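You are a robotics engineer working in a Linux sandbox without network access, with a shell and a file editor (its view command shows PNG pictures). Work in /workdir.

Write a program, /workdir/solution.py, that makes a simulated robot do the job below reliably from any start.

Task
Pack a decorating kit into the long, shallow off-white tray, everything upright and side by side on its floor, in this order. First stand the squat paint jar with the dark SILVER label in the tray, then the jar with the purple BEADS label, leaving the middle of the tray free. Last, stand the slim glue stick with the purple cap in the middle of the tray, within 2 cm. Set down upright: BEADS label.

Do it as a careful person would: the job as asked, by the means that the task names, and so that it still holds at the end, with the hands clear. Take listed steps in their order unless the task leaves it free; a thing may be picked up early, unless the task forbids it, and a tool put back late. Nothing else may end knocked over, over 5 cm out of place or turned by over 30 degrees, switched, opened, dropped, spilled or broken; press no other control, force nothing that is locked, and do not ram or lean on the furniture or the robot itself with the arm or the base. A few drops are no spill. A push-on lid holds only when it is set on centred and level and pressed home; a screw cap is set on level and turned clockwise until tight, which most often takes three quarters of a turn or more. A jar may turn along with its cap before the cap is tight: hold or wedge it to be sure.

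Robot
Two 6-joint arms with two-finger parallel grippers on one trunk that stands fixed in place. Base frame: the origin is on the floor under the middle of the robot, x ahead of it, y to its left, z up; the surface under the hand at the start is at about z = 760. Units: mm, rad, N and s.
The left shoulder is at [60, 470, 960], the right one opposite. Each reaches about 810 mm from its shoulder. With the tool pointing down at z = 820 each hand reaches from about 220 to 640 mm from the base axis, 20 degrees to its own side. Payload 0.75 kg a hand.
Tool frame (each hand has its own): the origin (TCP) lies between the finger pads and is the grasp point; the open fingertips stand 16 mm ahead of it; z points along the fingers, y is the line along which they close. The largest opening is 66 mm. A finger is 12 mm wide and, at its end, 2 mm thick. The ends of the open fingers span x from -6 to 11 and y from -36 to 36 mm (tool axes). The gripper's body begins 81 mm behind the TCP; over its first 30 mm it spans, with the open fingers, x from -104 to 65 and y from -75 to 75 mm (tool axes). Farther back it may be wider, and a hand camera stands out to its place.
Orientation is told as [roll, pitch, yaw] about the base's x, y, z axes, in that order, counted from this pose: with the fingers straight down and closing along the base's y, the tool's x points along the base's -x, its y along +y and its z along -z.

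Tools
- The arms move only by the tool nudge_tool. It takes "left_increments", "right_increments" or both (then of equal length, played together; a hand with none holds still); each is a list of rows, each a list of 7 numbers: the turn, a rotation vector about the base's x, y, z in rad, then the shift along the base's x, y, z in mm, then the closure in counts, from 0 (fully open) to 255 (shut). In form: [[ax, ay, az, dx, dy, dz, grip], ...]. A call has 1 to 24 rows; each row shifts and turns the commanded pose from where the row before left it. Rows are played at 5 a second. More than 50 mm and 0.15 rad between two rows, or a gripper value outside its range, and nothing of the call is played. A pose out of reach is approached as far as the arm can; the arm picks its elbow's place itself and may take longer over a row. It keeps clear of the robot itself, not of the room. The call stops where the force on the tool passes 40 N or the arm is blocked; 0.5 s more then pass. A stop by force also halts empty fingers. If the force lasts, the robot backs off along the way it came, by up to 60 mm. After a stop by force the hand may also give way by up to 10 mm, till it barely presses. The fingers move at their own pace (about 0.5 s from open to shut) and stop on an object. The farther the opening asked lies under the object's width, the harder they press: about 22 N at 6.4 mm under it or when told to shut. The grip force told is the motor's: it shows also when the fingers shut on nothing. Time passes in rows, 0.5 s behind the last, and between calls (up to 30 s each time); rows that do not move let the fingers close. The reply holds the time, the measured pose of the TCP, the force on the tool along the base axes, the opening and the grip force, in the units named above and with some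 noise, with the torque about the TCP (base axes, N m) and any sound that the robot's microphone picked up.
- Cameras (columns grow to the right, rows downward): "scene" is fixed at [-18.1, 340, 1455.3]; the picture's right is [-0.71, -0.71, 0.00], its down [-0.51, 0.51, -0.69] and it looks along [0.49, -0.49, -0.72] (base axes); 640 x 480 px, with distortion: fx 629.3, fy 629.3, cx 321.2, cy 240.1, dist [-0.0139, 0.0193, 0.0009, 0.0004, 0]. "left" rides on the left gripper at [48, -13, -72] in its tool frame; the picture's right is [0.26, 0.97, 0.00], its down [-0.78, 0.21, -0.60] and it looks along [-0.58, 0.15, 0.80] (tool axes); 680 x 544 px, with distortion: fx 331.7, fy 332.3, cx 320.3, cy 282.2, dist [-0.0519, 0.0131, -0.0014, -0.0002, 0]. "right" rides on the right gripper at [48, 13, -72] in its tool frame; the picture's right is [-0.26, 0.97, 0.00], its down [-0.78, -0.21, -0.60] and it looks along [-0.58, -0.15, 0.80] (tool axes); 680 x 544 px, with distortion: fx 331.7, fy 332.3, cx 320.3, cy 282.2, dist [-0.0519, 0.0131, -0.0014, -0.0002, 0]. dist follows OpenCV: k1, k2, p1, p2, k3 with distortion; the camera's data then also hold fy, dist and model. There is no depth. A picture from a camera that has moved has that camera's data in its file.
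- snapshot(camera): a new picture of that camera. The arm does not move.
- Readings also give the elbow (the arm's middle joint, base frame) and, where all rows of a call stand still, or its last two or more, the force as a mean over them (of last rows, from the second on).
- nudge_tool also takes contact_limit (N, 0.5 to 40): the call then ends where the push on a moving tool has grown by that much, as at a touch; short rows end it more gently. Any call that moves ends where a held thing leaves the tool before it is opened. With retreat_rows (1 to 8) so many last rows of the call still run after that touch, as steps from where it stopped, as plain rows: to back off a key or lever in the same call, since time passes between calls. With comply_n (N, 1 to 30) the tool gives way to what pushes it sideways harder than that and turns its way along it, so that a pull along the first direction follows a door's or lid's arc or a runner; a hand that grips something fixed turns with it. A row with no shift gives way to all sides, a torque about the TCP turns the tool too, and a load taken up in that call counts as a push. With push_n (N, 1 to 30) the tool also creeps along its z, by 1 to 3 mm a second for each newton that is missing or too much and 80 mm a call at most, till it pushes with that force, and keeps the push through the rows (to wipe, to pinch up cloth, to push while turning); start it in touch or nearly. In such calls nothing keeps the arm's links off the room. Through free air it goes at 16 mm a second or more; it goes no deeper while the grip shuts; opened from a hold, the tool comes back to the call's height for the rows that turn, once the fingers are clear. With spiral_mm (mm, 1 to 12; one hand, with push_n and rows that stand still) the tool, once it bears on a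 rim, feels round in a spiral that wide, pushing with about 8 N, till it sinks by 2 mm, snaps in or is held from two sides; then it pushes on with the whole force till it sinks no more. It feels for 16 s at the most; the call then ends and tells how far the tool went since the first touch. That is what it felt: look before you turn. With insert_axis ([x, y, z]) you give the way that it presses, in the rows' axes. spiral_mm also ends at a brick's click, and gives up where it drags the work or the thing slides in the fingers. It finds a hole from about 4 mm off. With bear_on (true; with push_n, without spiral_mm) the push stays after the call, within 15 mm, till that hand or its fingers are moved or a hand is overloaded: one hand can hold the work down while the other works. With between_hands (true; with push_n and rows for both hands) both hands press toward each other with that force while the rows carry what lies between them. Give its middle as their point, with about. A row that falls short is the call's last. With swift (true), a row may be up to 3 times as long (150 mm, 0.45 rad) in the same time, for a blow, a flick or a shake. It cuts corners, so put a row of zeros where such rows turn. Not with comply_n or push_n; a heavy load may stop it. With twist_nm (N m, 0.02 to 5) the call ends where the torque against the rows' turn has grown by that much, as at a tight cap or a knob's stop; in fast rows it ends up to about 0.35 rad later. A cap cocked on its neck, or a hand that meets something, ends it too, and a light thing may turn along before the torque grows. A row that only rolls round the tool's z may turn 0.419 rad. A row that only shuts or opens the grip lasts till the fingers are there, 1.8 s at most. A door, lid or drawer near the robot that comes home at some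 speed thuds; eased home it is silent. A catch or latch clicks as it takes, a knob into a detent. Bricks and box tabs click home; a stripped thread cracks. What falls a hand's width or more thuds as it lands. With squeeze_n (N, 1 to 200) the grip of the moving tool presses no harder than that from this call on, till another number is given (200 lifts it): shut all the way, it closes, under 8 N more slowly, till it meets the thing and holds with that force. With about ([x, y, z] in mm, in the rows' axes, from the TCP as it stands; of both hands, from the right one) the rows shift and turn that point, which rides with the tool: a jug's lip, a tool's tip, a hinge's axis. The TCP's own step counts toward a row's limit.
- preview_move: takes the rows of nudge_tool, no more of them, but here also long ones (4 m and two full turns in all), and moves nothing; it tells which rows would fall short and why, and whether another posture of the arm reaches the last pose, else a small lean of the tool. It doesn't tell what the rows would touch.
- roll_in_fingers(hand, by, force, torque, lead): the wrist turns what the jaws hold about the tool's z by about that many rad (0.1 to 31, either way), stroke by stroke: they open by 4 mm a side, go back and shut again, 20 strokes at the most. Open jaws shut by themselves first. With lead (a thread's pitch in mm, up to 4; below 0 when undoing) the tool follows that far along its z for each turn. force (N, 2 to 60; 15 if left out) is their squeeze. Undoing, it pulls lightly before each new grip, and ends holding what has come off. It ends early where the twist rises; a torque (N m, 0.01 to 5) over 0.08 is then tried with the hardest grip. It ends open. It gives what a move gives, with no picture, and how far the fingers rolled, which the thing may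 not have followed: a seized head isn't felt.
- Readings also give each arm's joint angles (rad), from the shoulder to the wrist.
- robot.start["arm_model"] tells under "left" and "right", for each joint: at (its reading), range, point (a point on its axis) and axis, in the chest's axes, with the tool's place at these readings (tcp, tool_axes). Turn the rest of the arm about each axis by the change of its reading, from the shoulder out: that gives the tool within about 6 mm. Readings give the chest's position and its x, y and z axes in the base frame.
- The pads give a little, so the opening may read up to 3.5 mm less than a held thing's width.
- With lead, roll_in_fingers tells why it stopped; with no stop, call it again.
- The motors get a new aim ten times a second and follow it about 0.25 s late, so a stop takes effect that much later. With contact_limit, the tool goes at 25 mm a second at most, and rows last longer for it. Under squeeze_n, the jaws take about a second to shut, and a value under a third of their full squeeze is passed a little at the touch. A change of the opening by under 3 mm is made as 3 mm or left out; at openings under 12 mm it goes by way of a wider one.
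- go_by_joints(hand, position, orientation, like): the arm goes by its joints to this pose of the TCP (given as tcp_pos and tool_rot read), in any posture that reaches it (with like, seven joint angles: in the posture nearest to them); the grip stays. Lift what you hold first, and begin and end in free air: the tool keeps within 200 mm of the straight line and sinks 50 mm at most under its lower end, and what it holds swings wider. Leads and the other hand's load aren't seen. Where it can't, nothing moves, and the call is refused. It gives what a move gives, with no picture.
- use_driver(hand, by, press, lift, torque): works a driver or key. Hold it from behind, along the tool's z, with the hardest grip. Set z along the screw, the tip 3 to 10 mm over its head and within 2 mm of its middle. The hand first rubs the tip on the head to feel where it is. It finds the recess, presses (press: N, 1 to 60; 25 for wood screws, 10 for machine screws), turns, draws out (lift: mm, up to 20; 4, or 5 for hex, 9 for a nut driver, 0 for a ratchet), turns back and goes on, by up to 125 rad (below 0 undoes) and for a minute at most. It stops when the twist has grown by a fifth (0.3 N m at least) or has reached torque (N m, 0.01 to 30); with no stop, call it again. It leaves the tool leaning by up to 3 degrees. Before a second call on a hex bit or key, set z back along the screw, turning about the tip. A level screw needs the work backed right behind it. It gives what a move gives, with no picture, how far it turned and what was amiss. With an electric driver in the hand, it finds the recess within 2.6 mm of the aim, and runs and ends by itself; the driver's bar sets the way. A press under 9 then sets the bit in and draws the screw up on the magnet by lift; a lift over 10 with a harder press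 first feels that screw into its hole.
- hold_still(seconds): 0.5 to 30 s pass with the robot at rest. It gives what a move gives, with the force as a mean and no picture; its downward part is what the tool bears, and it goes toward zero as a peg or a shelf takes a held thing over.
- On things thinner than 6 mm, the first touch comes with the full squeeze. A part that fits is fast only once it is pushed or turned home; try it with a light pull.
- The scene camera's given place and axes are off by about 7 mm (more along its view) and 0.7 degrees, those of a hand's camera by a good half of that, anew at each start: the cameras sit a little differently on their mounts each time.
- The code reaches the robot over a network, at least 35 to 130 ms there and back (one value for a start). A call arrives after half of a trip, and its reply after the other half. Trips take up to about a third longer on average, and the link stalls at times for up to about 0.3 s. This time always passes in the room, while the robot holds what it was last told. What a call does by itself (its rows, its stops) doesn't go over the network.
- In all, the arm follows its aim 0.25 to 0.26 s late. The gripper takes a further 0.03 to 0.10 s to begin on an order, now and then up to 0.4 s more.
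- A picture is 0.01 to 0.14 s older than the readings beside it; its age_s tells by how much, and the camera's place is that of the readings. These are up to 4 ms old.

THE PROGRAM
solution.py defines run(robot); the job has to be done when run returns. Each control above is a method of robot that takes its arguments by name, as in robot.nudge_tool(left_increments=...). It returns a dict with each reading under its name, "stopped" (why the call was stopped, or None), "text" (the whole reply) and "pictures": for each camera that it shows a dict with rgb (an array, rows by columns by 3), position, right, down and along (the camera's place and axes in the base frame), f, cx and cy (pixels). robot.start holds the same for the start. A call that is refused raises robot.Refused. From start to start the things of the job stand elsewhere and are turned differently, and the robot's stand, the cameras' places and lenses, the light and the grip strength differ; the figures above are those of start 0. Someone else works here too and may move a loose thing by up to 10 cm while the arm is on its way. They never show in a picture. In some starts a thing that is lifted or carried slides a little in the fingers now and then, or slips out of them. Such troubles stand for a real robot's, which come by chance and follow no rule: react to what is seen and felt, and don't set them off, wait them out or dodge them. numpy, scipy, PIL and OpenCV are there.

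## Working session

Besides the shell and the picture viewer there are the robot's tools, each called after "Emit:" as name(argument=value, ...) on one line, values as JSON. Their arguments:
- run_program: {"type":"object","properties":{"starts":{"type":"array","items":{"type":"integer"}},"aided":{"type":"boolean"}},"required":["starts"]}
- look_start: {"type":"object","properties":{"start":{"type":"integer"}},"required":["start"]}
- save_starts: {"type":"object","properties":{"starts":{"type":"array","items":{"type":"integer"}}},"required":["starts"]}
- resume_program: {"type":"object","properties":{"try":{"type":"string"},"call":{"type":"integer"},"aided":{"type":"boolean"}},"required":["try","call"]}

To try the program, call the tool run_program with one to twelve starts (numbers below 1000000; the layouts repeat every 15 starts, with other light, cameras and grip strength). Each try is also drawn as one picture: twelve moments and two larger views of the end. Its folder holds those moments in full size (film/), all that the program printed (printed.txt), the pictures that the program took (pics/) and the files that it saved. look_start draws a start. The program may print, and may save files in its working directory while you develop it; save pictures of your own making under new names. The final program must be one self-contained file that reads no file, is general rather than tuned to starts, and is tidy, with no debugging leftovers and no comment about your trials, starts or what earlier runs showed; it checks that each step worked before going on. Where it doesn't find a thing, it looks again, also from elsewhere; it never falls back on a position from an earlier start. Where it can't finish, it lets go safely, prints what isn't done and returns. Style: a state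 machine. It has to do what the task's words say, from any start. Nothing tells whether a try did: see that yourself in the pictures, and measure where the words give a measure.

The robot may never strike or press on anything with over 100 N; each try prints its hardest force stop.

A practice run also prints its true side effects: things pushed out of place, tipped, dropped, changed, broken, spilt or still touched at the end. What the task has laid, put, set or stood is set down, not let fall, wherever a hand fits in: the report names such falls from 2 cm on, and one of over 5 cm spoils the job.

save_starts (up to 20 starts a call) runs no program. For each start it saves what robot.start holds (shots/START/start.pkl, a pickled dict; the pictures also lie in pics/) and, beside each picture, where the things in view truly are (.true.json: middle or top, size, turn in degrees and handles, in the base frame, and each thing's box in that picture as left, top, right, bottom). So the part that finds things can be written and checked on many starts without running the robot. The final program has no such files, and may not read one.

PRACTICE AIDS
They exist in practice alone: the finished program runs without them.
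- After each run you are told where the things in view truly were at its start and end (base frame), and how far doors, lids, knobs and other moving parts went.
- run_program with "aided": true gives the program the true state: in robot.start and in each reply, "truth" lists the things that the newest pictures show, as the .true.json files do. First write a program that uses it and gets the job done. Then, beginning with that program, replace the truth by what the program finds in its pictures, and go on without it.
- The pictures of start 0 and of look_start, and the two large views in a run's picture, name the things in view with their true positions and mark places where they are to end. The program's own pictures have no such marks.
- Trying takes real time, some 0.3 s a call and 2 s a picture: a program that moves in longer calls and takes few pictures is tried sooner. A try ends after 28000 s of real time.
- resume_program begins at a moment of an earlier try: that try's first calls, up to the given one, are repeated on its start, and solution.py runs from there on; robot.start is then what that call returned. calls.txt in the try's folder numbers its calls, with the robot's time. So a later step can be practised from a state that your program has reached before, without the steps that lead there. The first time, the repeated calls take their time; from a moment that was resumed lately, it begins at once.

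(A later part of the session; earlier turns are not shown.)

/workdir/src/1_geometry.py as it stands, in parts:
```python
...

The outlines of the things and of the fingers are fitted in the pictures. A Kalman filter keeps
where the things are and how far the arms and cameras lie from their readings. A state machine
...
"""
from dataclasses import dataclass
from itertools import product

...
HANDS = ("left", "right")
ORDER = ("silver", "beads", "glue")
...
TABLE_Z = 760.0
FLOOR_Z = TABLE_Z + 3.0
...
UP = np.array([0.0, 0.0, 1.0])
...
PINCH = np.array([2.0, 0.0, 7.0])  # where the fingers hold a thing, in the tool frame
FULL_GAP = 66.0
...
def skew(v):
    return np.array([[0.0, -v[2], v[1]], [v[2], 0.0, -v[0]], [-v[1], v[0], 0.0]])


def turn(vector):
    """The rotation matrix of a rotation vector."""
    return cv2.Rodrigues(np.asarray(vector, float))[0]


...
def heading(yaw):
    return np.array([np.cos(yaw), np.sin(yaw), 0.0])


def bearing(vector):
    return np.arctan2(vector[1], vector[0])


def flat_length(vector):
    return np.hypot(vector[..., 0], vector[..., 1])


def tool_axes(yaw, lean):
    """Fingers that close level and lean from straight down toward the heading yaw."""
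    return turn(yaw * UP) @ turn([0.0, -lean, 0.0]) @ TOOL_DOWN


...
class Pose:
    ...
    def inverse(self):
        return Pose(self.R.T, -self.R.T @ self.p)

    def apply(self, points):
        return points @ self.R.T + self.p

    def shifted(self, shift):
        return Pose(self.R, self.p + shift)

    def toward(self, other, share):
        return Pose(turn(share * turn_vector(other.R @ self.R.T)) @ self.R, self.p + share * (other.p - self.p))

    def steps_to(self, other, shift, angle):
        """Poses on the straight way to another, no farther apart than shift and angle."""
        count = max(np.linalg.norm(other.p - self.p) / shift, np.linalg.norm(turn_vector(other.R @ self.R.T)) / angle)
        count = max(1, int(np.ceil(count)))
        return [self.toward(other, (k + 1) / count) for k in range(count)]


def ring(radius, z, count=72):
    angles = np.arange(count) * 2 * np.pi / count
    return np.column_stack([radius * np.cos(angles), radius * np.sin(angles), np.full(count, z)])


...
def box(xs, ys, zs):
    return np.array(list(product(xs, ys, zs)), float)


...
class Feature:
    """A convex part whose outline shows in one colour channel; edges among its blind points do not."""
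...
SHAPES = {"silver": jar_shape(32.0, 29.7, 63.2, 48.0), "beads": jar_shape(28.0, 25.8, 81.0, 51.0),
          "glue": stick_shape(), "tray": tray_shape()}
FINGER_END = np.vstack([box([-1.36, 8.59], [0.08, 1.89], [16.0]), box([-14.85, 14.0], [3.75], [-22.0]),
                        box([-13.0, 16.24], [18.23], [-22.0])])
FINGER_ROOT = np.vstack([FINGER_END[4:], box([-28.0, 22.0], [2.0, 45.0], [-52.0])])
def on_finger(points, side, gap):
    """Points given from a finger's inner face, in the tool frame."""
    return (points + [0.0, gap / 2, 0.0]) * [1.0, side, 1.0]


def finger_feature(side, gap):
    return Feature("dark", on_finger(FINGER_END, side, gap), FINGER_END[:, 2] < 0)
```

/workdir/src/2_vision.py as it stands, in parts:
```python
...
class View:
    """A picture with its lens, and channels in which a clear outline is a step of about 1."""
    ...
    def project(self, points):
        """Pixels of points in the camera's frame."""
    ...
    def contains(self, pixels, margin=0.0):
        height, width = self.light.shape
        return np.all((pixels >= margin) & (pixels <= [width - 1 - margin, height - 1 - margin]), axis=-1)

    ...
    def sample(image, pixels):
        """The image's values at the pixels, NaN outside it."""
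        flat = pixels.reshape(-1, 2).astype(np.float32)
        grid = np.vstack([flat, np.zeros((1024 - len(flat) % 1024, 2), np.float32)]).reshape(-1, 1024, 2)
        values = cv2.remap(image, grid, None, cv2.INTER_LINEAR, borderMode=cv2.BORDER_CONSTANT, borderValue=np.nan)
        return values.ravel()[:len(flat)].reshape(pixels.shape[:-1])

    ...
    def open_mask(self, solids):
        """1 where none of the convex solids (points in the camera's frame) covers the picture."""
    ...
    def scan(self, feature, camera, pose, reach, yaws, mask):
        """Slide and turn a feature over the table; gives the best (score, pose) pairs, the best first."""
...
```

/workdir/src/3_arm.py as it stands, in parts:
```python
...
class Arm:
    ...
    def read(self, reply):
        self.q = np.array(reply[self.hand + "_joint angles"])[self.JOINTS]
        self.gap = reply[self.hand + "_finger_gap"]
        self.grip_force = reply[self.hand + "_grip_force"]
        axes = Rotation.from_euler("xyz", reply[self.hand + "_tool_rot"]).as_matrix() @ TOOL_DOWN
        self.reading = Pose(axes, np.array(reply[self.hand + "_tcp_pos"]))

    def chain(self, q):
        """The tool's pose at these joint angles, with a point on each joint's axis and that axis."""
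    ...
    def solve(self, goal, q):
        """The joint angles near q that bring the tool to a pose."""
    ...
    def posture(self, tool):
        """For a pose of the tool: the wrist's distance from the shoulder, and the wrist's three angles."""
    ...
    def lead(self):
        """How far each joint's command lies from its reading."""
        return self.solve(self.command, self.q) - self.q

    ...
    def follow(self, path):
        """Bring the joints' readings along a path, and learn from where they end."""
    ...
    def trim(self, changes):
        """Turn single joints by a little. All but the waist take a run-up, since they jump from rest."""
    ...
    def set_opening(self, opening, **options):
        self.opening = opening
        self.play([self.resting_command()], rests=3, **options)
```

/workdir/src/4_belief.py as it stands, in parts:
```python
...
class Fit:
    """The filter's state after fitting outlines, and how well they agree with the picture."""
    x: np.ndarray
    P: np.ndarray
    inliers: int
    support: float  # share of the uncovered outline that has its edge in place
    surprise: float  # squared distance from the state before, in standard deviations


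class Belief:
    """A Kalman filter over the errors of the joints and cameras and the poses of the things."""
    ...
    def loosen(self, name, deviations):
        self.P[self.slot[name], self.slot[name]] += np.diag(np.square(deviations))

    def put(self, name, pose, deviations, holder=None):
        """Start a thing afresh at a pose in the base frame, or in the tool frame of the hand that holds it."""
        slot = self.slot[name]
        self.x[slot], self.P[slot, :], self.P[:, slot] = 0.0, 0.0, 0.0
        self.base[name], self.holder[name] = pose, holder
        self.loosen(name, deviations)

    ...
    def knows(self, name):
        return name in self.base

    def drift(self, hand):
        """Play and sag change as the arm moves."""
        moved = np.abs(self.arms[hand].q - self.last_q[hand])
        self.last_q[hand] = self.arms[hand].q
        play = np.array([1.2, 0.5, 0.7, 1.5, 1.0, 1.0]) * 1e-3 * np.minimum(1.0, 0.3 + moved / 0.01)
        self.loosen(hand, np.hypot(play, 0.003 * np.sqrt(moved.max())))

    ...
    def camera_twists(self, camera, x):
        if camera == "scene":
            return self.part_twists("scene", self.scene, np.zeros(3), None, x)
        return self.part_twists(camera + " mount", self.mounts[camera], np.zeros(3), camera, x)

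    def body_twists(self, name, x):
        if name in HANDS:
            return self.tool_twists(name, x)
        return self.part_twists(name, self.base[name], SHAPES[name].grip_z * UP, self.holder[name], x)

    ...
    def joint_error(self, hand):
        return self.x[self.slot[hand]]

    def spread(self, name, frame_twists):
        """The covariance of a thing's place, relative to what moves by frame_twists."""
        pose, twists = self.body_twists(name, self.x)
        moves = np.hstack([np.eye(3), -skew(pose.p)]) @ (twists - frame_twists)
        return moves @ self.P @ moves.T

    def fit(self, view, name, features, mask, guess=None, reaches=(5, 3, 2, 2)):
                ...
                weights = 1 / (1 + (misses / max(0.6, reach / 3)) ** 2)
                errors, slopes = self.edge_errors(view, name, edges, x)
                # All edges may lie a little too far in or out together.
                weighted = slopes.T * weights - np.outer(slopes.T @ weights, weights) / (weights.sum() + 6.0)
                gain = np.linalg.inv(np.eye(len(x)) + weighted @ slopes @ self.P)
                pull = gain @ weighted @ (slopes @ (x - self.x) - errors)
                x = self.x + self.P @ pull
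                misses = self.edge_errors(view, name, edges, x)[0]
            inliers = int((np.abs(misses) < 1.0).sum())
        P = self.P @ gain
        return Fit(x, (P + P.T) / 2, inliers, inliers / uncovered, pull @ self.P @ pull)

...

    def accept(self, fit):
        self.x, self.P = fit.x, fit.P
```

```bash
cd /workdir; python3 - <<'E'
s=open('src/4_belief.py').read()
s=s.replace("""            inliers = int((np.abs(misses) < 1.0).sum())
""","""            inliers = np.exp(-0.5 * (misses / 0.6) ** 2).sum()
""").replace("    inliers: int\n","    inliers: float\n")
s=s.replace('''    def spread(self, name, frame_twists):
        """The covariance of a thing's place, relative to what moves by frame_twists."""
        pose, twists = self.body_twists(name, self.x)
        moves = np.hstack([np.eye(3), -skew(pose.p)]) @ (twists - frame_twists)
        return moves @ self.P @ moves.T
''','''    def spread(self, name, camera):
        """How uncertain a thing's place is as seen from a camera, in the worst direction."""
        pose, twists = self.body_twists(name, self.x)
        middle = pose.apply(SHAPES[name].grip_z * UP)
        moves = np.hstack([np.eye(3), -skew(middle)]) @ (twists - self.camera_twists(camera, self.x)[1])
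        return np.sqrt(np.linalg.eigvalsh(moves @ self.P @ moves.T)[-1])

    def copy(self):
        other = copy.copy(self)
        other.x, other.P, other.base, other.holder = self.x.copy(), self.P.copy(), dict(self.base), dict(self.holder)
        return other
''')
s=s.replace('''    def accept(self, fit):
        self.x, self.P = fit.x, fit.P
''','''    def accept(self, fit):
        self.x, self.P = fit.x.copy(), fit.P.copy()
''')
open('src/4_belief.py','w').write(s)
s=open('src/1_geometry.py').read()
s=s.replace("from dataclasses import dataclass\n","import copy\nfrom dataclasses import dataclass\n")
s=s.replace('''def finger_feature(side, gap):
    return Feature("dark", on_finger(FINGER_END, side, gap), FINGER_END[:, 2] < 0)
''','''def finger_feature(side, gap):
    return Feature("dark", on_finger(FINGER_END, side, gap), FINGER_END[:, 2] < 0)


def hand_skin(gap):
    """Points all over the fingers, the hand's camera and the front of the gripper, in the tool frame."""
    finger = np.vstack([np.linspace(FINGER_END[:4], FINGER_END[[4, 5, 6, 7]], 6).reshape(-1, 3),
                        box(np.linspace(-20, 20, 4), [4.0, 18.0, 32.0], [-36.0]),
                        box(np.linspace(-25, 22, 4), [4.0, 18.0, 32.0, 45.0], [-52.0, -66.0])])
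    camera = box([34.0, 50.0, 66.0], np.linspace(-30, 30, 5), [-64.0])
    gripper = box(np.linspace(-104, 65, 12), np.linspace(-75, 75, 11), [-81.0])
    flanks = box([-104.0, 65.0], np.linspace(-75, 75, 11), [-96.0, -111.0])
    return np.vstack([on_finger(finger, -1, gap), on_finger(finger, 1, gap), camera, gripper, flanks])
''')
open('src/1_geometry.py','w').write(s)
E
cat > src/5_eyes.py <<'E'
# ---------------------------------------------------------------- looking

SEEN, MOVED, HIDDEN, MISSING = "seen", "moved", "hidden", "missing"
TRAY_YAWS = np.radians(np.arange(0, 180, 6))


class Eyes:
    """Takes pictures and keeps the belief up to date with them."""

    def __init__(self, robot, arms):
        self.robot, self.arms = robot, arms
        self.first_views = {camera: View(camera, picture) for camera, picture in robot.start["pictures"].items()}
        self.belief = Belief(arms, self.first_views)

    def snap(self, camera):
        if camera in HANDS:
            self.belief.drift(camera)
        return View(camera, self.robot.snapshot(camera=camera)["pictures"][camera])

    def robot_solids(self, hand, tool, q, own_camera=False):
        gap = self.arms[hand].gap
        solids = [tool.apply(on_finger(part, side, gap)) for part in (FINGER_END, FINGER_ROOT) for side in (-1, 1)]
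        if own_camera:
            return solids
        solids.append(tool.apply(box([-45, 45], [-75, 75], [-60, -125])))
        solids.append(tool.apply(box([-104, 65], [-30, 30], [-75, -150])))
        joints = self.arms[hand].chain(q)[1][[Arm.SHOULDER, Arm.ELBOW, Arm.WRIST]]
        ends = [*joints, tool.apply(-120.0 * UP)]
        corners = box([-35, 35], [-35, 35], [-35, 35])
        return solids + [np.vstack([a + corners, b + corners]) for a, b in zip(ends, ends[1:])]

    def mask(self, view, skip):
        """The part of a picture that neither the robot nor the known things cover."""
        belief, solids = self.belief, []
        for hand in HANDS:
            q = self.arms[hand].q + belief.joint_error(hand)
            solids += self.robot_solids(hand, belief.pose(hand), q, hand == view.camera)
        for name in ORDER:
            if name not in skip and belief.knows(name):
                solids.append(belief.pose(name).apply(SHAPES[name].body))
        to_camera = belief.camera(view.camera).inverse()
        return view.open_mask([to_camera.apply(solid) for solid in solids])

    def calibrate_fingers(self, view):
        """Find how the hand's camera sits, from where its fingers appear."""
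        hand = view.camera
        features = [finger_feature(side, self.arms[hand].gap) for side in (-1, 1)]
        fit = self.belief.fit(view, hand, features, view.open_mask([]), reaches=(30, 20, 14, 10, 6, 4, 2, 2))
        if fit.support < 0.55 or fit.surprise > 30.0:
            return False
        self.belief.accept(fit)
        return True

    def candidates(self, view, name, around, reach, mask):
        """Places where a thing may stand, as (support, pose), the best first."""
        trial, found = self.belief.copy(), []
        features = SHAPES[name].features
        start = Pose(np.eye(3), np.array([around[0], around[1], TABLE_Z]))
        yaws = TRAY_YAWS if name == "tray" else [0.0]
        for score, hit in view.scan(features[0], trial.camera(view.camera), start, reach, yaws, mask):
            trial.x, trial.P = self.belief.x.copy(), self.belief.P.copy()
            trial.put(name, hit, self.wide_open(name))
            fit = trial.fit(view, name, features, mask, reaches=(8, 5, 3, 2, 2))
            trial.accept(fit)
            if fit.inliers > 11 and fit.surprise < 25.0:
                found.append((fit.support * min(1.0, score / 0.7), trial.pose(name)))
        return sorted(found, key=lambda pair: -pair[0])

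    @staticmethod
    def wide_open(name):
        return [40.0, 40.0, 0.0, 0.0, 0.0, 0.3 if name == "tray" else 0.0]

    def settle_at(self, view, name, pose, mask):
        """Believe a thing to be where a picture shows it, whatever was believed before."""
        self.belief.put(name, pose, self.wide_open(name))
        self.belief.accept(self.belief.fit(view, name, SHAPES[name].features, mask))

    def survey(self, view):
        """Look all over the table for the things whose place is not known."""
        middle, belief = np.array([450.0, 0.0]), self.belief
        for names in (("glue",), ("silver", "beads"), ("tray",)):
            names = [name for name in names if not belief.knows(name)]
            if not names:
                continue
            mask = self.mask(view, names)
            options = [[(support, name, pose) for support, pose in self.candidates(view, name, middle, 900.0, mask)
                        if support > 0.55 and self.plausible(view, name, pose)] + [(0.0, name, None)] for name in names]
            choices = [choice for choice in product(*options) if len(choice) == 1 or choice[0][2] is None
                       or choice[1][2] is None or flat_length(choice[0][2].p - choice[1][2].p) > 50.0]
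            for _, name, pose in max(choices, key=lambda choice: sum(option[0] for option in choice)):
                if pose is not None:
                    self.settle_at(view, name, pose, mask)

    def plausible(self, view, name, pose):
        """Within reach, and for a jar: a flat dark lid over a body that is lighter or printed."""
        if min(flat_length(pose.p - arm.shoulder) for arm in self.arms.values()) > 800.0 or pose.p[0] < 100.0:
            return False
        if name not in ("silver", "beads"):
            return True
        shape, camera = SHAPES[name], self.belief.camera(view.camera)
        facing = Pose(turn(bearing(camera.p - pose.p) * UP), pose.p)
        to_picture = camera.inverse() @ facing
        top = np.vstack([ring(radius, shape.height, 12) for radius in (6.0, 13.0, 20.0)])
        side = np.array([[*(shape.radius * heading(a)[:2]), z] for a in np.linspace(-1.0, 1.0, 15)
                         for z in np.linspace(6.0, shape.height - 24.0, 8)])
        lid, body = (np.nan_to_num(view.sample(view.light, view.project(to_picture.apply(part)))) for part in (top, side))
        return np.percentile(lid, 90) < 0.62 and np.ptp(np.percentile(lid, [10, 90])) < 0.12 \
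            and np.percentile(body, 85) > 0.3

    def track(self, view, name, search=False):
        """Fit a known thing where it is expected; with search, also where it may have been moved to."""
        belief, features = self.belief, SHAPES[name].features
        camera, pose, mask = belief.camera(view.camera), belief.pose(name), self.mask(view, [name])
        sight = camera.p - pose.apply(SHAPES[name].height * UP)
        slope = sight[2] / np.linalg.norm(sight)
        outline = view.outline(features[0], camera.inverse() @ pose)
        uncovered = view.contains(outline.pixels, 5.0) & (view.sample(mask, outline.pixels) > 0.5)
        if slope < (0.2 if name == "tray" else 0.0 if name == "glue" else 0.33) \
                or uncovered.sum() < max(12, (0.15 if search else 0.4) * len(outline)):
            return HIDDEN
        spread = belief.spread(name, view.camera)
        fits = [belief.fit(view, name, features, mask)]
        if fits[0].support < 0.7 or fits[0].surprise > 20.0:
            reach = np.clip(3.0 * spread / max(slope, 0.4), 10.0, 70.0)
            yaws = [-0.07, 0.0, 0.07] if name == "tray" else [0.0]
            fits += [belief.fit(view, name, features, mask, hit, (8, 5, 3, 2, 2))
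                     for _, hit in view.scan(features[0], camera, pose, reach, yaws, mask)[:2]]
        best = max(fits, key=lambda fit: fit.support * (fit.surprise < 25.0) * (fit.inliers > 9))
        if best.support > 0.5 and best.surprise < 25.0 and best.inliers > 9:
            belief.accept(best)
            return SEEN
        if search:
            for support, found in self.candidates(view, name, pose.p, 130.0, mask):
                if support > 0.6 and self.plausible(view, name, found):
                    self.settle_at(view, name, found, mask)
                    return MOVED
        return MISSING

    def track_held(self, view, name):
        """Fit the thing in the fingers, allowing for it to have slid."""
        belief, features, mask = self.belief, SHAPES[name].features, self.mask(view, [name])
        belief.loosen(name, [0.4, 0.1, 0.4, 0.002, 0.004, 0.002])
        fit = belief.fit(view, name, features, mask, reaches=(10, 5, 3, 2))
        if fit.support > 0.5 and fit.surprise < 20.0:
            belief.accept(fit)
            return SEEN
        return MISSING

    def look(self, camera, wanted=None):
        """Take a picture, fit all known things in it and tell how it went with the wanted one."""
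        view, belief = self.snap(camera), self.belief
        names = [name for name in SHAPES if belief.knows(name)]
        results = {name: self.track_held(view, name) for name in names if belief.holder[name] == camera}
        for name in sorted(names, key=lambda name: name != wanted):
            if not belief.holder[name]:
                results[name] = self.track(view, name, search=name == wanted)
        return results


E
cat > src/6_plan.py <<'E'
# ---------------------------------------------------------------- planning

LEANS = np.radians([0, 8, 15, 20, 25, 30, 35, 40, 45, 50, 55, 60])
SWINGS = np.radians([0, -15, 15, -30, 30, -45, 45, -65, 65])
TRAVEL_Z = 930.0


@dataclass
class Leg:
    """One pick and set-down: the fingers keep their lean, and head as given at the two places."""
    cost: float
    hand: str
    lean: float
    pick_yaw: float
    place_yaw: float


def grip_pose(name, foot, yaw, lean):
    """The tool's pose when it holds an upright thing whose foot is at a place."""
    axes = tool_axes(yaw, lean)
    return Pose(axes, foot + SHAPES[name].grip_z * UP - axes @ PINCH)


def drawn_back(tool, distance):
    return tool.shifted(-distance * tool.R[:, 2])


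def opening_for(name):
    return min(FULL_GAP, SHAPES[name].grip_width + 22.0)


def clearance(points, obstacles):
    """The least distance of points from upright cylinders, given as (foot, radius, top)."""
    least = np.inf
    for foot, radius, top in obstacles:
        aside, above = flat_length(points - foot) - radius, points[:, 2] - top
        distance = np.where((aside > 0) & (above > 0), np.hypot(aside, above), np.maximum(aside, above))
        least = min(least, distance.min())
    return least


class Planner:
    """Chooses hands, leans, headings and ways that stay within reach and clear of the other things."""

    def __init__(self, arms, belief):
        self.arms, self.belief = arms, belief

    def obstacles(self, skip):
        found = []
        for name in ORDER:
            if name not in skip and self.belief.knows(name) and not self.belief.holder[name]:
                foot = self.belief.pose(name).p
                found.append((foot, SHAPES[name].radius, foot[2] + SHAPES[name].height))
        return found

    def strain(self, hand, tool):
        """How awkward a pose is for an arm; infinite where it is out of reach."""
        stretch, roll, bend, spin = self.arms[hand].posture(tool)
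        if not 215.0 < stretch < 592.0 or not 0.2 < bend < 2.05 or abs(roll) > 1.7:
            return np.inf
        return (max(0.0, stretch - 555.0) / 20) ** 2 + (max(0.0, 0.55 - bend) / 0.15) ** 2

    def best_heading(self, hand, name, foot, lean, obstacles):
        """(cost, yaw) of the best way to hold a thing at a place with this lean."""
        skin, best = hand_skin(opening_for(name)), (np.inf, 0.0)
        for swing in SWINGS:
            yaw = bearing(foot - self.arms[hand].shoulder) + swing
            tool = grip_pose(name, foot, yaw, lean)
            cost = 3.0 * abs(swing) + max(self.strain(hand, pose) for pose in (tool, drawn_back(tool, 60.0)))
            if cost < best[0]:
                room = min(clearance(pose.apply(skin), obstacles) for pose in (tool, drawn_back(tool, 30.0)))
                cost += (max(0.0, 20.0 - room) / 7) ** 2 if room > 1.0 else np.inf
                best = min(best, (cost, yaw))
        return best

    def leg(self, name, start, goal, obstacles):
        best = Leg(np.inf, "", 0.0, 0.0, 0.0)
        for hand, lean in product(HANDS, LEANS):
            cost = ((lean - 0.2) / 0.3) ** 2
            if cost < best.cost:
                place_cost, place_yaw = self.best_heading(hand, name, goal, lean, obstacles)
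                if cost + place_cost < best.cost:
                    pick_cost, pick_yaw = self.best_heading(hand, name, start, lean, obstacles)
                    if cost + place_cost + pick_cost < best.cost:
                        best = Leg(cost + place_cost + pick_cost, hand, lean, pick_yaw, place_yaw)
        return best

    def seat(self, name, end):
        """Where a thing is to stand in the tray; end is the side of the SILVER jar along the tray's x."""
        along = {"silver": end, "beads": -end, "glue": 0}[name] * SHAPES[name].seat
        return self.belief.pose("tray").apply(np.array([along, 0.0, FLOOR_Z - TABLE_Z]))

    def choose_end(self):
        """The end of the tray for the SILVER jar that makes the whole job easiest."""
        def total(end):
            feet, cost = {name: self.belief.pose(name).p for name in ORDER}, 0.0
            for name in ORDER:
                start, feet[name] = feet[name], self.seat(name, end)
                others = [(foot, SHAPES[other].radius, foot[2] + SHAPES[other].height)
                          for other, foot in feet.items() if other != name]
                cost += min(30.0, self.leg(name, start, feet[name], others).cost)
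            return cost
        return min((1, -1), key=total)

    def carry_way(self, hand, name, start, goal):
        """Poses that take a held thing from above one place to above another: low where there is room."""
        held = self.belief.pose(hand).inverse() @ self.belief.pose(name)
        body = np.vstack([ring(SHAPES[name].radius, z, 16) for z in np.linspace(0, SHAPES[name].height, 4)])
        skin, obstacles = np.vstack([hand_skin(self.arms[hand].gap), held.apply(body)]), self.obstacles([name])
        across = heading(bearing(goal.p - start.p) + np.pi / 2)
        ends = min(clearance(pose.apply(skin), obstacles) for pose in (start, goal))
        best = (np.inf, [])
        for rise, bulge in product((0.0, 30.0, 60.0, 90.0), (0.0, -40.0, 40.0, -80.0, 80.0, -120.0, 120.0)):
            cost = rise / 30 + abs(bulge) / 80
            if cost >= best[0]:
                continue
            top = min(start.p[2], goal.p[2]) + rise
            first, last = (pose.shifted(max(0.0, top - pose.p[2]) * UP) for pose in (start, goal))
            way = [first, first.toward(last, 0.5).shifted(bulge * across), last, goal]
            samples = [pose for a, b in zip([start] + way, way) for pose in a.steps_to(b, 15.0, 0.2)]
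            room = min(clearance(pose.apply(skin), obstacles) for pose in samples)
            cost += (max(0.0, min(22.0, ends) - room) / 4) ** 2 + min(50.0, max(self.strain(hand, pose) for pose in way))
            if cost < best[0]:
                best = (cost, way)
        return best[1]


E
cat > src/7_job.py <<'E'
# ---------------------------------------------------------------- the job

class Job:
    """The state machine. Each state is a method that returns the next state."""

    def __init__(self, robot):
        self.robot = robot
        self.arms = {hand: Arm(robot, hand) for hand in HANDS}
        self.eyes = Eyes(robot, self.arms)
        self.belief = self.eyes.belief
        self.planner = Planner(self.arms, self.belief)
        self.done = []
        self.name = self.leg = self.end = None
        self.parked = set()

    def run(self):
        state = self.survey
        for _ in range(40):
            state = state()
            if state is None:
                break

    # moves

    def move(self, hand, poses, step):
        arm, path = self.arms[hand], []
        error = self.belief.joint_error(hand)
        q, last = arm.q + error, self.belief.pose(hand)
        samples = [last]
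        for pose in poses:
            if np.linalg.norm(pose.p - samples[-1].p) > 1.0 or pose is poses[-1]:
                samples += samples[-1].steps_to(pose, step, step / 220)
        if step > 10.0:
            samples[-1:] = [samples[-2].toward(samples[-1], share) for share in (0.6, 0.88, 1.0)]
        for pose in samples[1:]:
            q = arm.solve(pose, q)
            path.append(q - error)
        self.parked.discard(hand)
        arm.follow(path)

    def travel(self, hand, goal):
        start = self.belief.pose(hand)
        way = [start.shifted(max(0.0, TRAVEL_Z - start.p[2]) * UP), goal.shifted(max(0.0, TRAVEL_Z - goal.p[2]) * UP), goal]
        self.move(hand, way, 30.0)

    def park(self, hand):
        if hand not in self.parked:
            arm = self.arms[hand]
            yaw = -0.15 * np.sign(arm.shoulder[1])
            self.travel(hand, Pose(tool_axes(yaw, 0.0), arm.shoulder + 250.0 * heading(yaw) + 60.0 * UP))
            self.parked.add(hand)

    def align(self, hand, goal, point, axis, tolerance):
        """Trim waist and wrist till a point of the tool is at its goal, as measured along a level axis."""
        arm = self.arms[hand]
        for _ in range(6):
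            tool, points, axes = arm.chain(arm.q + self.belief.joint_error(hand))
            here = tool.apply(point)
            error = goal - here
            if abs(error @ axis) < tolerance and flat_length(error) < 2.5:
                return True
            joints = [Arm.WAIST, Arm.WRIST]
            effects = np.cross(axes[joints], here - points[joints])[:, :2].T
            changes = np.linalg.solve(effects, error[:2])
            arm.trim({joint: change for joint, change, effect in zip(joints, changes, effects.T)
                      if abs(change) * np.linalg.norm(effect) > 0.5})
        return False

    # states

    def survey(self):
        views = self.eyes.first_views
        for hand in HANDS:
            self.eyes.calibrate_fingers(views[hand])
        self.eyes.survey(views["scene"])
        self.end = self.planner.choose_end()
        return self.plan

    def plan(self):
        todo = [name for name in ORDER if name not in self.done]
        if not todo:
            return self.finish
        name = self.name = todo[0]
        self.leg = self.planner.leg(name, self.belief.pose(name).p, self.planner.seat(name, self.end),
                                    self.planner.obstacles([name]))
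        return self.approach

    def grip(self):
        return grip_pose(self.name, self.belief.pose(self.name).p, self.leg.pick_yaw, self.leg.lean)

    def approach(self):
        name, hand = self.name, self.leg.hand
        self.park(HANDS[hand == "left"])
        self.arms[hand].opening = FULL_GAP
        self.travel(hand, drawn_back(self.grip(), 100.0))
        if self.eyes.look(hand, name)[name] != SEEN:
            return self.plan
        self.arms[hand].opening = opening_for(name)
        for distance in (60.0, 32.0):
            self.move(hand, [drawn_back(self.grip(), distance)], 10.0)
            if self.eyes.look(hand, name)[name] != SEEN:
                return self.plan
        return self.grasp

    def grasp(self):
        name, hand = self.name, self.leg.hand
        arm, grip = self.arms[hand], self.grip()
        self.align(hand, drawn_back(grip, 32.0).apply(PINCH), PINCH, grip.R[:, 1], 0.8)
        self.move(hand, [grip], 7.0)
        self.eyes.look(hand, name)
        arm.set_opening(0.0)
        held = self.belief.pose(hand).inverse() @ self.belief.pose(name)
        held.p[1] -= held.apply(SHAPES[name].grip_z * UP)[1]
        self.belief.put(name, held, [1.5, 0.5, 1.5, 0.015, 0.02, 0.015], hand)
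        self.eyes.look(hand)
        return self.carry

    def holding_at(self, foot):
        """The tool's pose that stands the held thing upright with its foot at a place."""
        held = self.belief.pose(self.leg.hand).inverse() @ self.belief.pose(self.name)
        axes = tool_axes(self.leg.place_yaw, self.leg.lean)
        axes = turn(np.cross(axes @ held.R[:, 2], UP)) @ axes
        return Pose(axes, foot - axes @ held.p)

    def carry(self):
        name, hand = self.name, self.leg.hand
        self.move(hand, [self.belief.pose(hand).shifted(40.0 * UP)], 10.0)
        self.eyes.look(hand)
        height = 95.0 if name == "glue" else 40.0
        goal = self.holding_at(self.planner.seat(name, self.end) + height * UP)
        self.move(hand, self.planner.carry_way(hand, name, self.belief.pose(hand), goal), 20.0)
        self.eyes.look(hand, "tray")
        return self.lower

    def lower(self):
        name, hand = self.name, self.leg.hand
        arm = self.arms[hand]
        for _ in range(2):
            entry = self.holding_at(self.planner.seat(name, self.end) + 6.0 * UP)
            q = arm.solve(entry, arm.q)
            reach = flat_length(entry.p - arm.shoulder)
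            hover = arm.chain(q - np.eye(6)[Arm.SHOULDER] * 13.0 / reach)[0]
            if _ == 0:
                self.move(hand, [hover], 7.0)
                self.eyes.look(hand, "tray")
        foot = (self.belief.pose(hand).inverse() @ self.belief.pose(name)).p
        self.align(hand, hover.apply(foot), foot, self.belief.pose("tray").R[:, 1], 0.8)
        self.eyes.look(hand, "tray")
        arm.dip((self.belief.pose(name).p[2] - FLOOR_Z + 4.0) / reach)
        self.eyes.look(hand, "tray")
        return self.release

    def release(self):
        name, hand = self.name, self.leg.hand
        foot = self.belief.pose(name).p
        self.arms[hand].set_opening(min(FULL_GAP, SHAPES[name].grip_width + 10.0))
        self.belief.put(name, Pose(np.eye(3), np.array([foot[0], foot[1], FLOOR_Z])), [2.0, 2.0, 1.0, 0.01, 0.01, 0.0])
        self.move(hand, [drawn_back(self.belief.pose(hand), 40.0)], 8.0)
        self.move(hand, [drawn_back(self.belief.pose(hand), 60.0)], 20.0)
        self.eyes.look(hand, name)
        self.done.append(name)
        return self.plan

    def finish(self):
        for hand in HANDS:
            self.park(hand)
        self.eyes.look("scene")


def run(robot):
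    Job(robot).run()
E
cat > dev/hook.py <<'E'


# ======== dev hook (not in the final file)
import pickle as _pk, time as _tm, traceback as _tb
_N=dict(silver='silver paint jar',beads='bead jar',glue='glue stick',tray='emblem tray')
_G=dict(job=None,truth=None,n=0,out=[],log=[],snap=0)
np.set_printoptions(precision=1,suppress=True,linewidth=220)
def _p(*a): _G['out'].append(' '.join(str(x) for x in a))
def _truth(n):
    for t in _G['truth'] or []:
        if t['name']==_N[n] and 'centre' in t and 'foot_top_z' in t: return t
class _Rb:
    def __init__(s,r): s.r=r;s.start=r.start;s.Refused=r.Refused;_G['truth']=r.start.get('truth');_G['log'].append(('start',{},s.pack(r.start)))
    def pack(s,r):
        r=dict(r);r['pictures']={c:{**p,'rgb':cv2.imencode('.png',p['rgb'])[1]} for c,p in r.get('pictures',{}).items()};return r
    def __getattr__(s,k):
        def f(**kw):
            r=getattr(s.r,k)(**kw);_G['n']+=1;_G['log'].append((k,kw,s.pack(r)))
            if r.get('truth'): _G['truth']=r['truth']
            if r.get('stopped'): _p('   #%d STOPPED'%_G['n'],r['stopped'])
            ex=[l for l in r['text'].split('\n') if k!='snapshot' and not l.startswith(('t:','left_','right_','chest','left joints','right joints','truth'))]
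            if ex: _p('   #%d TEXT'%_G['n'],' / '.join(ex)[:300])
            return r
        return f
def _wrap(cls,name,after=None,before=None):
    o=getattr(cls,name)
    def f(s,*a,**k):
        if before: before(s,*a,**k)
        r=o(s,*a,**k)
        if after: after(s,r,*a,**k)
        return r
    f.__name__=name;setattr(cls,name,f)
def _rel():
    j=_G['job'];B=j.belief;s=''
    if not j.name or not B.knows(j.name) or not j.leg or not j.leg.hand: return s
    h=j.leg.hand;P=B.pose(j.name);T=B.pose(h);ih=T.inverse().apply(P.apply(SHAPES[j.name].grip_z*UP))-PINCH
    s+=f' inhand{ih} gap{j.arms[h].gap}'
    if B.knows('tray'):
        tr=B.pose('tray');s+=f' intray{tr.inverse().apply(P.p)} tilt{np.degrees(np.arccos(min(1,P.R[2,2]))):.1f}'
    return s
def _tru():
    j=_G['job'];s=''
    if not j.name: return s
    t,y=_truth(j.name),_truth('tray')
    if t and y:
        d=turn(-np.radians(y['yaw'])*UP)@(np.array(t['centre'])-y['centre'])
        if j.belief.knows('tray'): d=d*np.sign(j.belief.pose('tray').R[:,0]@heading(np.radians(y['yaw'])))
        s+=f" TRUE{d[:2]} z{t['foot_top_z'][0]-760:.0f} t{t['tilt']} tray{y['centre'][:2]},{y['yaw']:.0f},t{y['tilt']}"
    return s
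def _overlay(view,eyes,res):
    B=eyes.belief;im=cv2.imdecode(_G['log'][-1][2]['pictures'][view.camera]['rgb'],1)[:,:,::-1].copy() if view.camera in _G['log'][-1][2]['pictures'] else None
    if im is None: return
    cam=B.camera(view.camera).inverse()
    for n in SHAPES:
        if B.knows(n):
            m=eyes.mask(view,[n])
            for ft in SHAPES[n].features:
                o=view.outline(ft,cam@B.pose(n))
                for u,k in zip(o.pixels[::2],view.sample(m,o.pixels[::2]) if len(o) else []):
                    if np.abs(u).max()<3000: cv2.circle(im,tuple(np.round(u).astype(int)),1,((0,255,0) if res.get(n)==SEEN else (0,0,255)) if k>.5 else (255,120,0),-1)
    cv2.imwrite('o_%03d.jpg'%_G['n'],im,[1,90])
def _look(s,r,camera,*a,**k):
    _overlay(_G['view'],s,r if isinstance(r,dict) else {})
    _p('   #%d look'%_G['n'],camera[0],' '.join(f"{n[0]}:{v[:4]}{_G['fits'].get(n,'')}" for n,v in r.items() if v!=HIDDEN),_rel(),_tru())
def _snap(s,r,*a): _G['view']=r;_G['fits']={}
def _fit(s,r,view,name,*a,**k): _G.setdefault('fits',{})[name]='(%.2f/%d/%.0f)'%(r.support,r.inliers,r.surprise)
def _move(s,r,hand,poses,*a,**k):
    T=s.belief.pose(hand);R=turn(-bearing(T.p-s.arms[hand].shoulder)*UP)
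    _p('   #%d move'%_G['n'],hand[0],poses[-1].p,'err(r,t,z)',R@(T.p-poses[-1].p),'lead',np.round(1000*s.arms[hand].lead()).astype(int))
def _trim(s,r,ch): _p('   #%d trim'%_G['n'],{k:round(1000*v,1) for k,v in ch.items()},'got',np.round(1000*(s.q-_G['q0'])).astype(int))
def _q0(s,*a): _G['q0']=s.q.copy()
_wrap(Eyes,'look',_look);_wrap(Eyes,'snap',_snap);_wrap(Belief,'fit',_fit);_wrap(Job,'move',_move);_wrap(Arm,'trim',_trim,_q0)
_wrap(Arm,'dip',lambda s,r,a:_p('   #%d dip'%_G['n'],round(1000*a),'got',np.round(1000*(s.q-_G['q0'])).astype(int),_rel()),_q0)
for _s in STATES if 'STATES' in globals() else [k for k,v in vars(Job).items() if k in('survey','plan','approach','grasp','carry','lower','release','finish','check','search','give_up','recover','upend','lift','align_over','regrip','calibrate','set_aside','verify')]:
    _wrap(Job,_s,before=lambda s,_s=_s:_p(_s.upper(),s.name,(f'{s.leg.hand} c{s.leg.cost:.1f} lean{np.degrees(s.leg.lean):.0f} yaw{np.degrees(s.leg.pick_yaw):.0f}/{np.degrees(s.leg.place_yaw):.0f} end{s.end}' if _s=='approach' else '')))
def run(robot):
    try:
        _G['job']=Job(_Rb(robot));_G['job'].run()
    except BaseException:
        _p(_tb.format_exc());print(_tb.format_exc()[-600:])
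    open('dbg.txt','w').write('\n'.join(_G['out'])+'\n');_pk.dump(_G['log'],open('log.pkl','wb'))
E
cat > build.sh <<'E'
#!/bin/bash
cd /workdir; cat src/*.py > solution.py; [ "$1" = final ] || cat dev/hook.py >> solution.py
python3 -m py_compile solution.py
E
chmod +x build.sh; ./build.sh
cat > dev/t_survey.py <<'E'
import sys,pickle,json,time,glob
exec(''.join(open(f).read() for f in sorted(glob.glob('/workdir/src/*.py'))))
np.set_printoptions(precision=0,suppress=True,linewidth=200)
NAMES=dict(silver='silver paint jar',beads='bead jar',glue='glue stick',tray='emblem tray')
class Rb: Refused=KeyError
for i in map(int,sys.argv[1:]):
    s=pickle.load(open(f'/workdir/shots/{i}/start.pkl','rb'));rb=Rb();rb.start=s
    T={t['name']:t for t in json.load(open(f'/workdir/shots/{i}/pics/000_scene.true.json'))['things'] if 'centre' in t}
    j=Job(rb);V=j.eyes.first_views;t=time.time();ok=[j.eyes.calibrate_fingers(V[h]) for h in HANDS];j.eyes.survey(V['scene']);B=j.belief
    out=f'{i}: {"" if all(ok) else ok} '+' '.join(f"{n[0]}{flat_length(B.pose(n).p-np.array(T[NAMES[n]]['centre'])):.0f}" if B.knows(n) else n+' NONE' for n in SHAPES)
    if all(B.knows(n) for n in SHAPES) and i<15:
        end=j.planner.choose_end();feet={n:B.pose(n).p for n in ORDER}
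        for n in ORDER:
            st,feet[n]=feet[n],j.planner.seat(n,end);l=j.planner.leg(n,st,feet[n],[(f,SHAPES[o].radius,f[2]+SHAPES[o].height) for o,f in feet.items() if o!=n])
            if l.hand: sh=j.arms[l.hand].shoulder;out+=f' | {n[0]} {l.hand[0]} c{l.cost:.1f} lean{np.degrees(l.lean):.0f} sw{np.degrees(l.pick_yaw-bearing(st-sh)):.0f}/{np.degrees(l.place_yaw-bearing(feet[n]-sh)):.0f}'
            else: out+=f' | {n[0]} NONE'
    print(out,f'{time.time()-t:.0f}s',flush=True)
E
export OMP_NUM_THREADS=1; python3 dev/t_survey.py $(seq 0 2 39) > /tmp/a & python3 dev/t_survey.py $(seq 1 2 39) > /tmp/b; wait; sort -n /tmp/a /tmp/b | awk 'NR<=15{print;next}{printf "%s ; ",$0}'
```

```text
0:  s11 b11 g11 t12 | s l c0.0 lean8 sw0/0 | b r c0.6 lean25 sw0/0 | g l c1.2 lean20 sw0/-15 7s
1:  s2 b2 g2 t2 | s l c0.3 lean15 sw0/0 | b l c2.8 lean35 sw0/0 | g l c5.8 lean25 sw0/-45 7s
2:  s11 b20 g16 tray NONE 7s
3:  s7 b6 g6 t6 | s l c0.1 lean15 sw0/0 | b r c0.3 lean20 sw0/0 | g r c2.5 lean30 sw0/0 7s
4:  s6 b8 g7 t5 | s l c0.0 lean15 sw0/0 | b l c0.7 lean25 sw0/0 | g l c4.2 lean25 sw0/45 8s
5:  s12 b15 g14 t14 | s l c2.2 lean25 sw0/0 | b r c1.4 lean25 sw0/0 | g l c1.9 lean20 sw0/30 7s
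6:  s5 b5 g5 t7 | s l c0.0 lean15 sw0/0 | b l c1.2 lean25 sw0/0 | g l c2.6 lean20 sw0/-30 9s
7:  s6 b6 g8 t4 | s l c0.1 lean15 sw0/0 | b l c0.2 lean20 sw0/0 | g l c7.1 lean20 sw0/-45 7s
8:  s8 b6 g7 t7 | s r c0.0 lean8 sw0/0 | b r c0.0 lean8 sw0/0 | g r c3.7 lean15 sw0/65 7s
9:  s17 b19 g18 t17 | s l c0.0 lean15 sw0/0 | b l c4.6 lean35 sw15/0 | g l c0.8 lean25 sw0/0 7s
10:  s12 b8 g8 t10 | s l c0.0 lean15 sw0/0 | b l c2.8 lean30 sw15/0 | g l c1.2 lean20 sw0/15 7s
11:  s9 b6 g8 t7 | s l c5.0 lean35 sw-30/0 | b r c0.3 lean20 sw0/0 | g r c3.0 lean30 sw0/0 7s
12:  s12 b8 g9 tray NONE 4s
13:  s12 b12 g13 t10 | s l c2.5 lean20 sw0/0 | b r c0.6 lean20 sw0/0 | g r c3.3 lean35 sw0/15 7s
14:  s9 b8 g8 t9 | s l c4.1 lean30 sw30/0 | b r c0.0 lean15 sw0/0 | g r c7.9 lean45 sw0/45 7s
15:  s19 b18 g17 t19 7s ; 16:  s8 b7 g8 t5 7s ; 17:  s23 b20 g21 t21 5s ; 18:  s11 b10 g10 t11 7s ; 19:  s13 b12 g12 t12 7s ; 20:  s5 b7 g6 t7 5s ; 21:  s14 b9 g11 t11 5s ; 22:  s460 b6 g4 t8 7s ; 23:  s6 b4 g6 tray NONE 5s ; 24:  s18 b18 glue NONE t19 7s ; 25:  s6 b7 g8 t9 5s ; 26:  s19 b25 g20 t23 6s ; 27:  s483 b15 g19 t16 5s ; 28:  s13 b13 g14 t13 8s ; 29:  s18 b23 g18 t19 6s ; 30:  s24 b22 g22 t25 9s ; 31:  s15 b15 g15 t13 9s ; 32:  s11 b7 g8 t9 8s ; 33:  s3 b3 g3 t3 5s ; 34:  s12 b15 g13 t12 6s ; 35:  s3 b4 g4 t5 7s ; 36:  s17 b15 g16 t16 8s ; 37:  s15 b14 g16 t13 7s ; 38:  s11 beads NONE g11 t10 5s ; 39:  s7 b8 g7 tray NONE 7s ; 
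```

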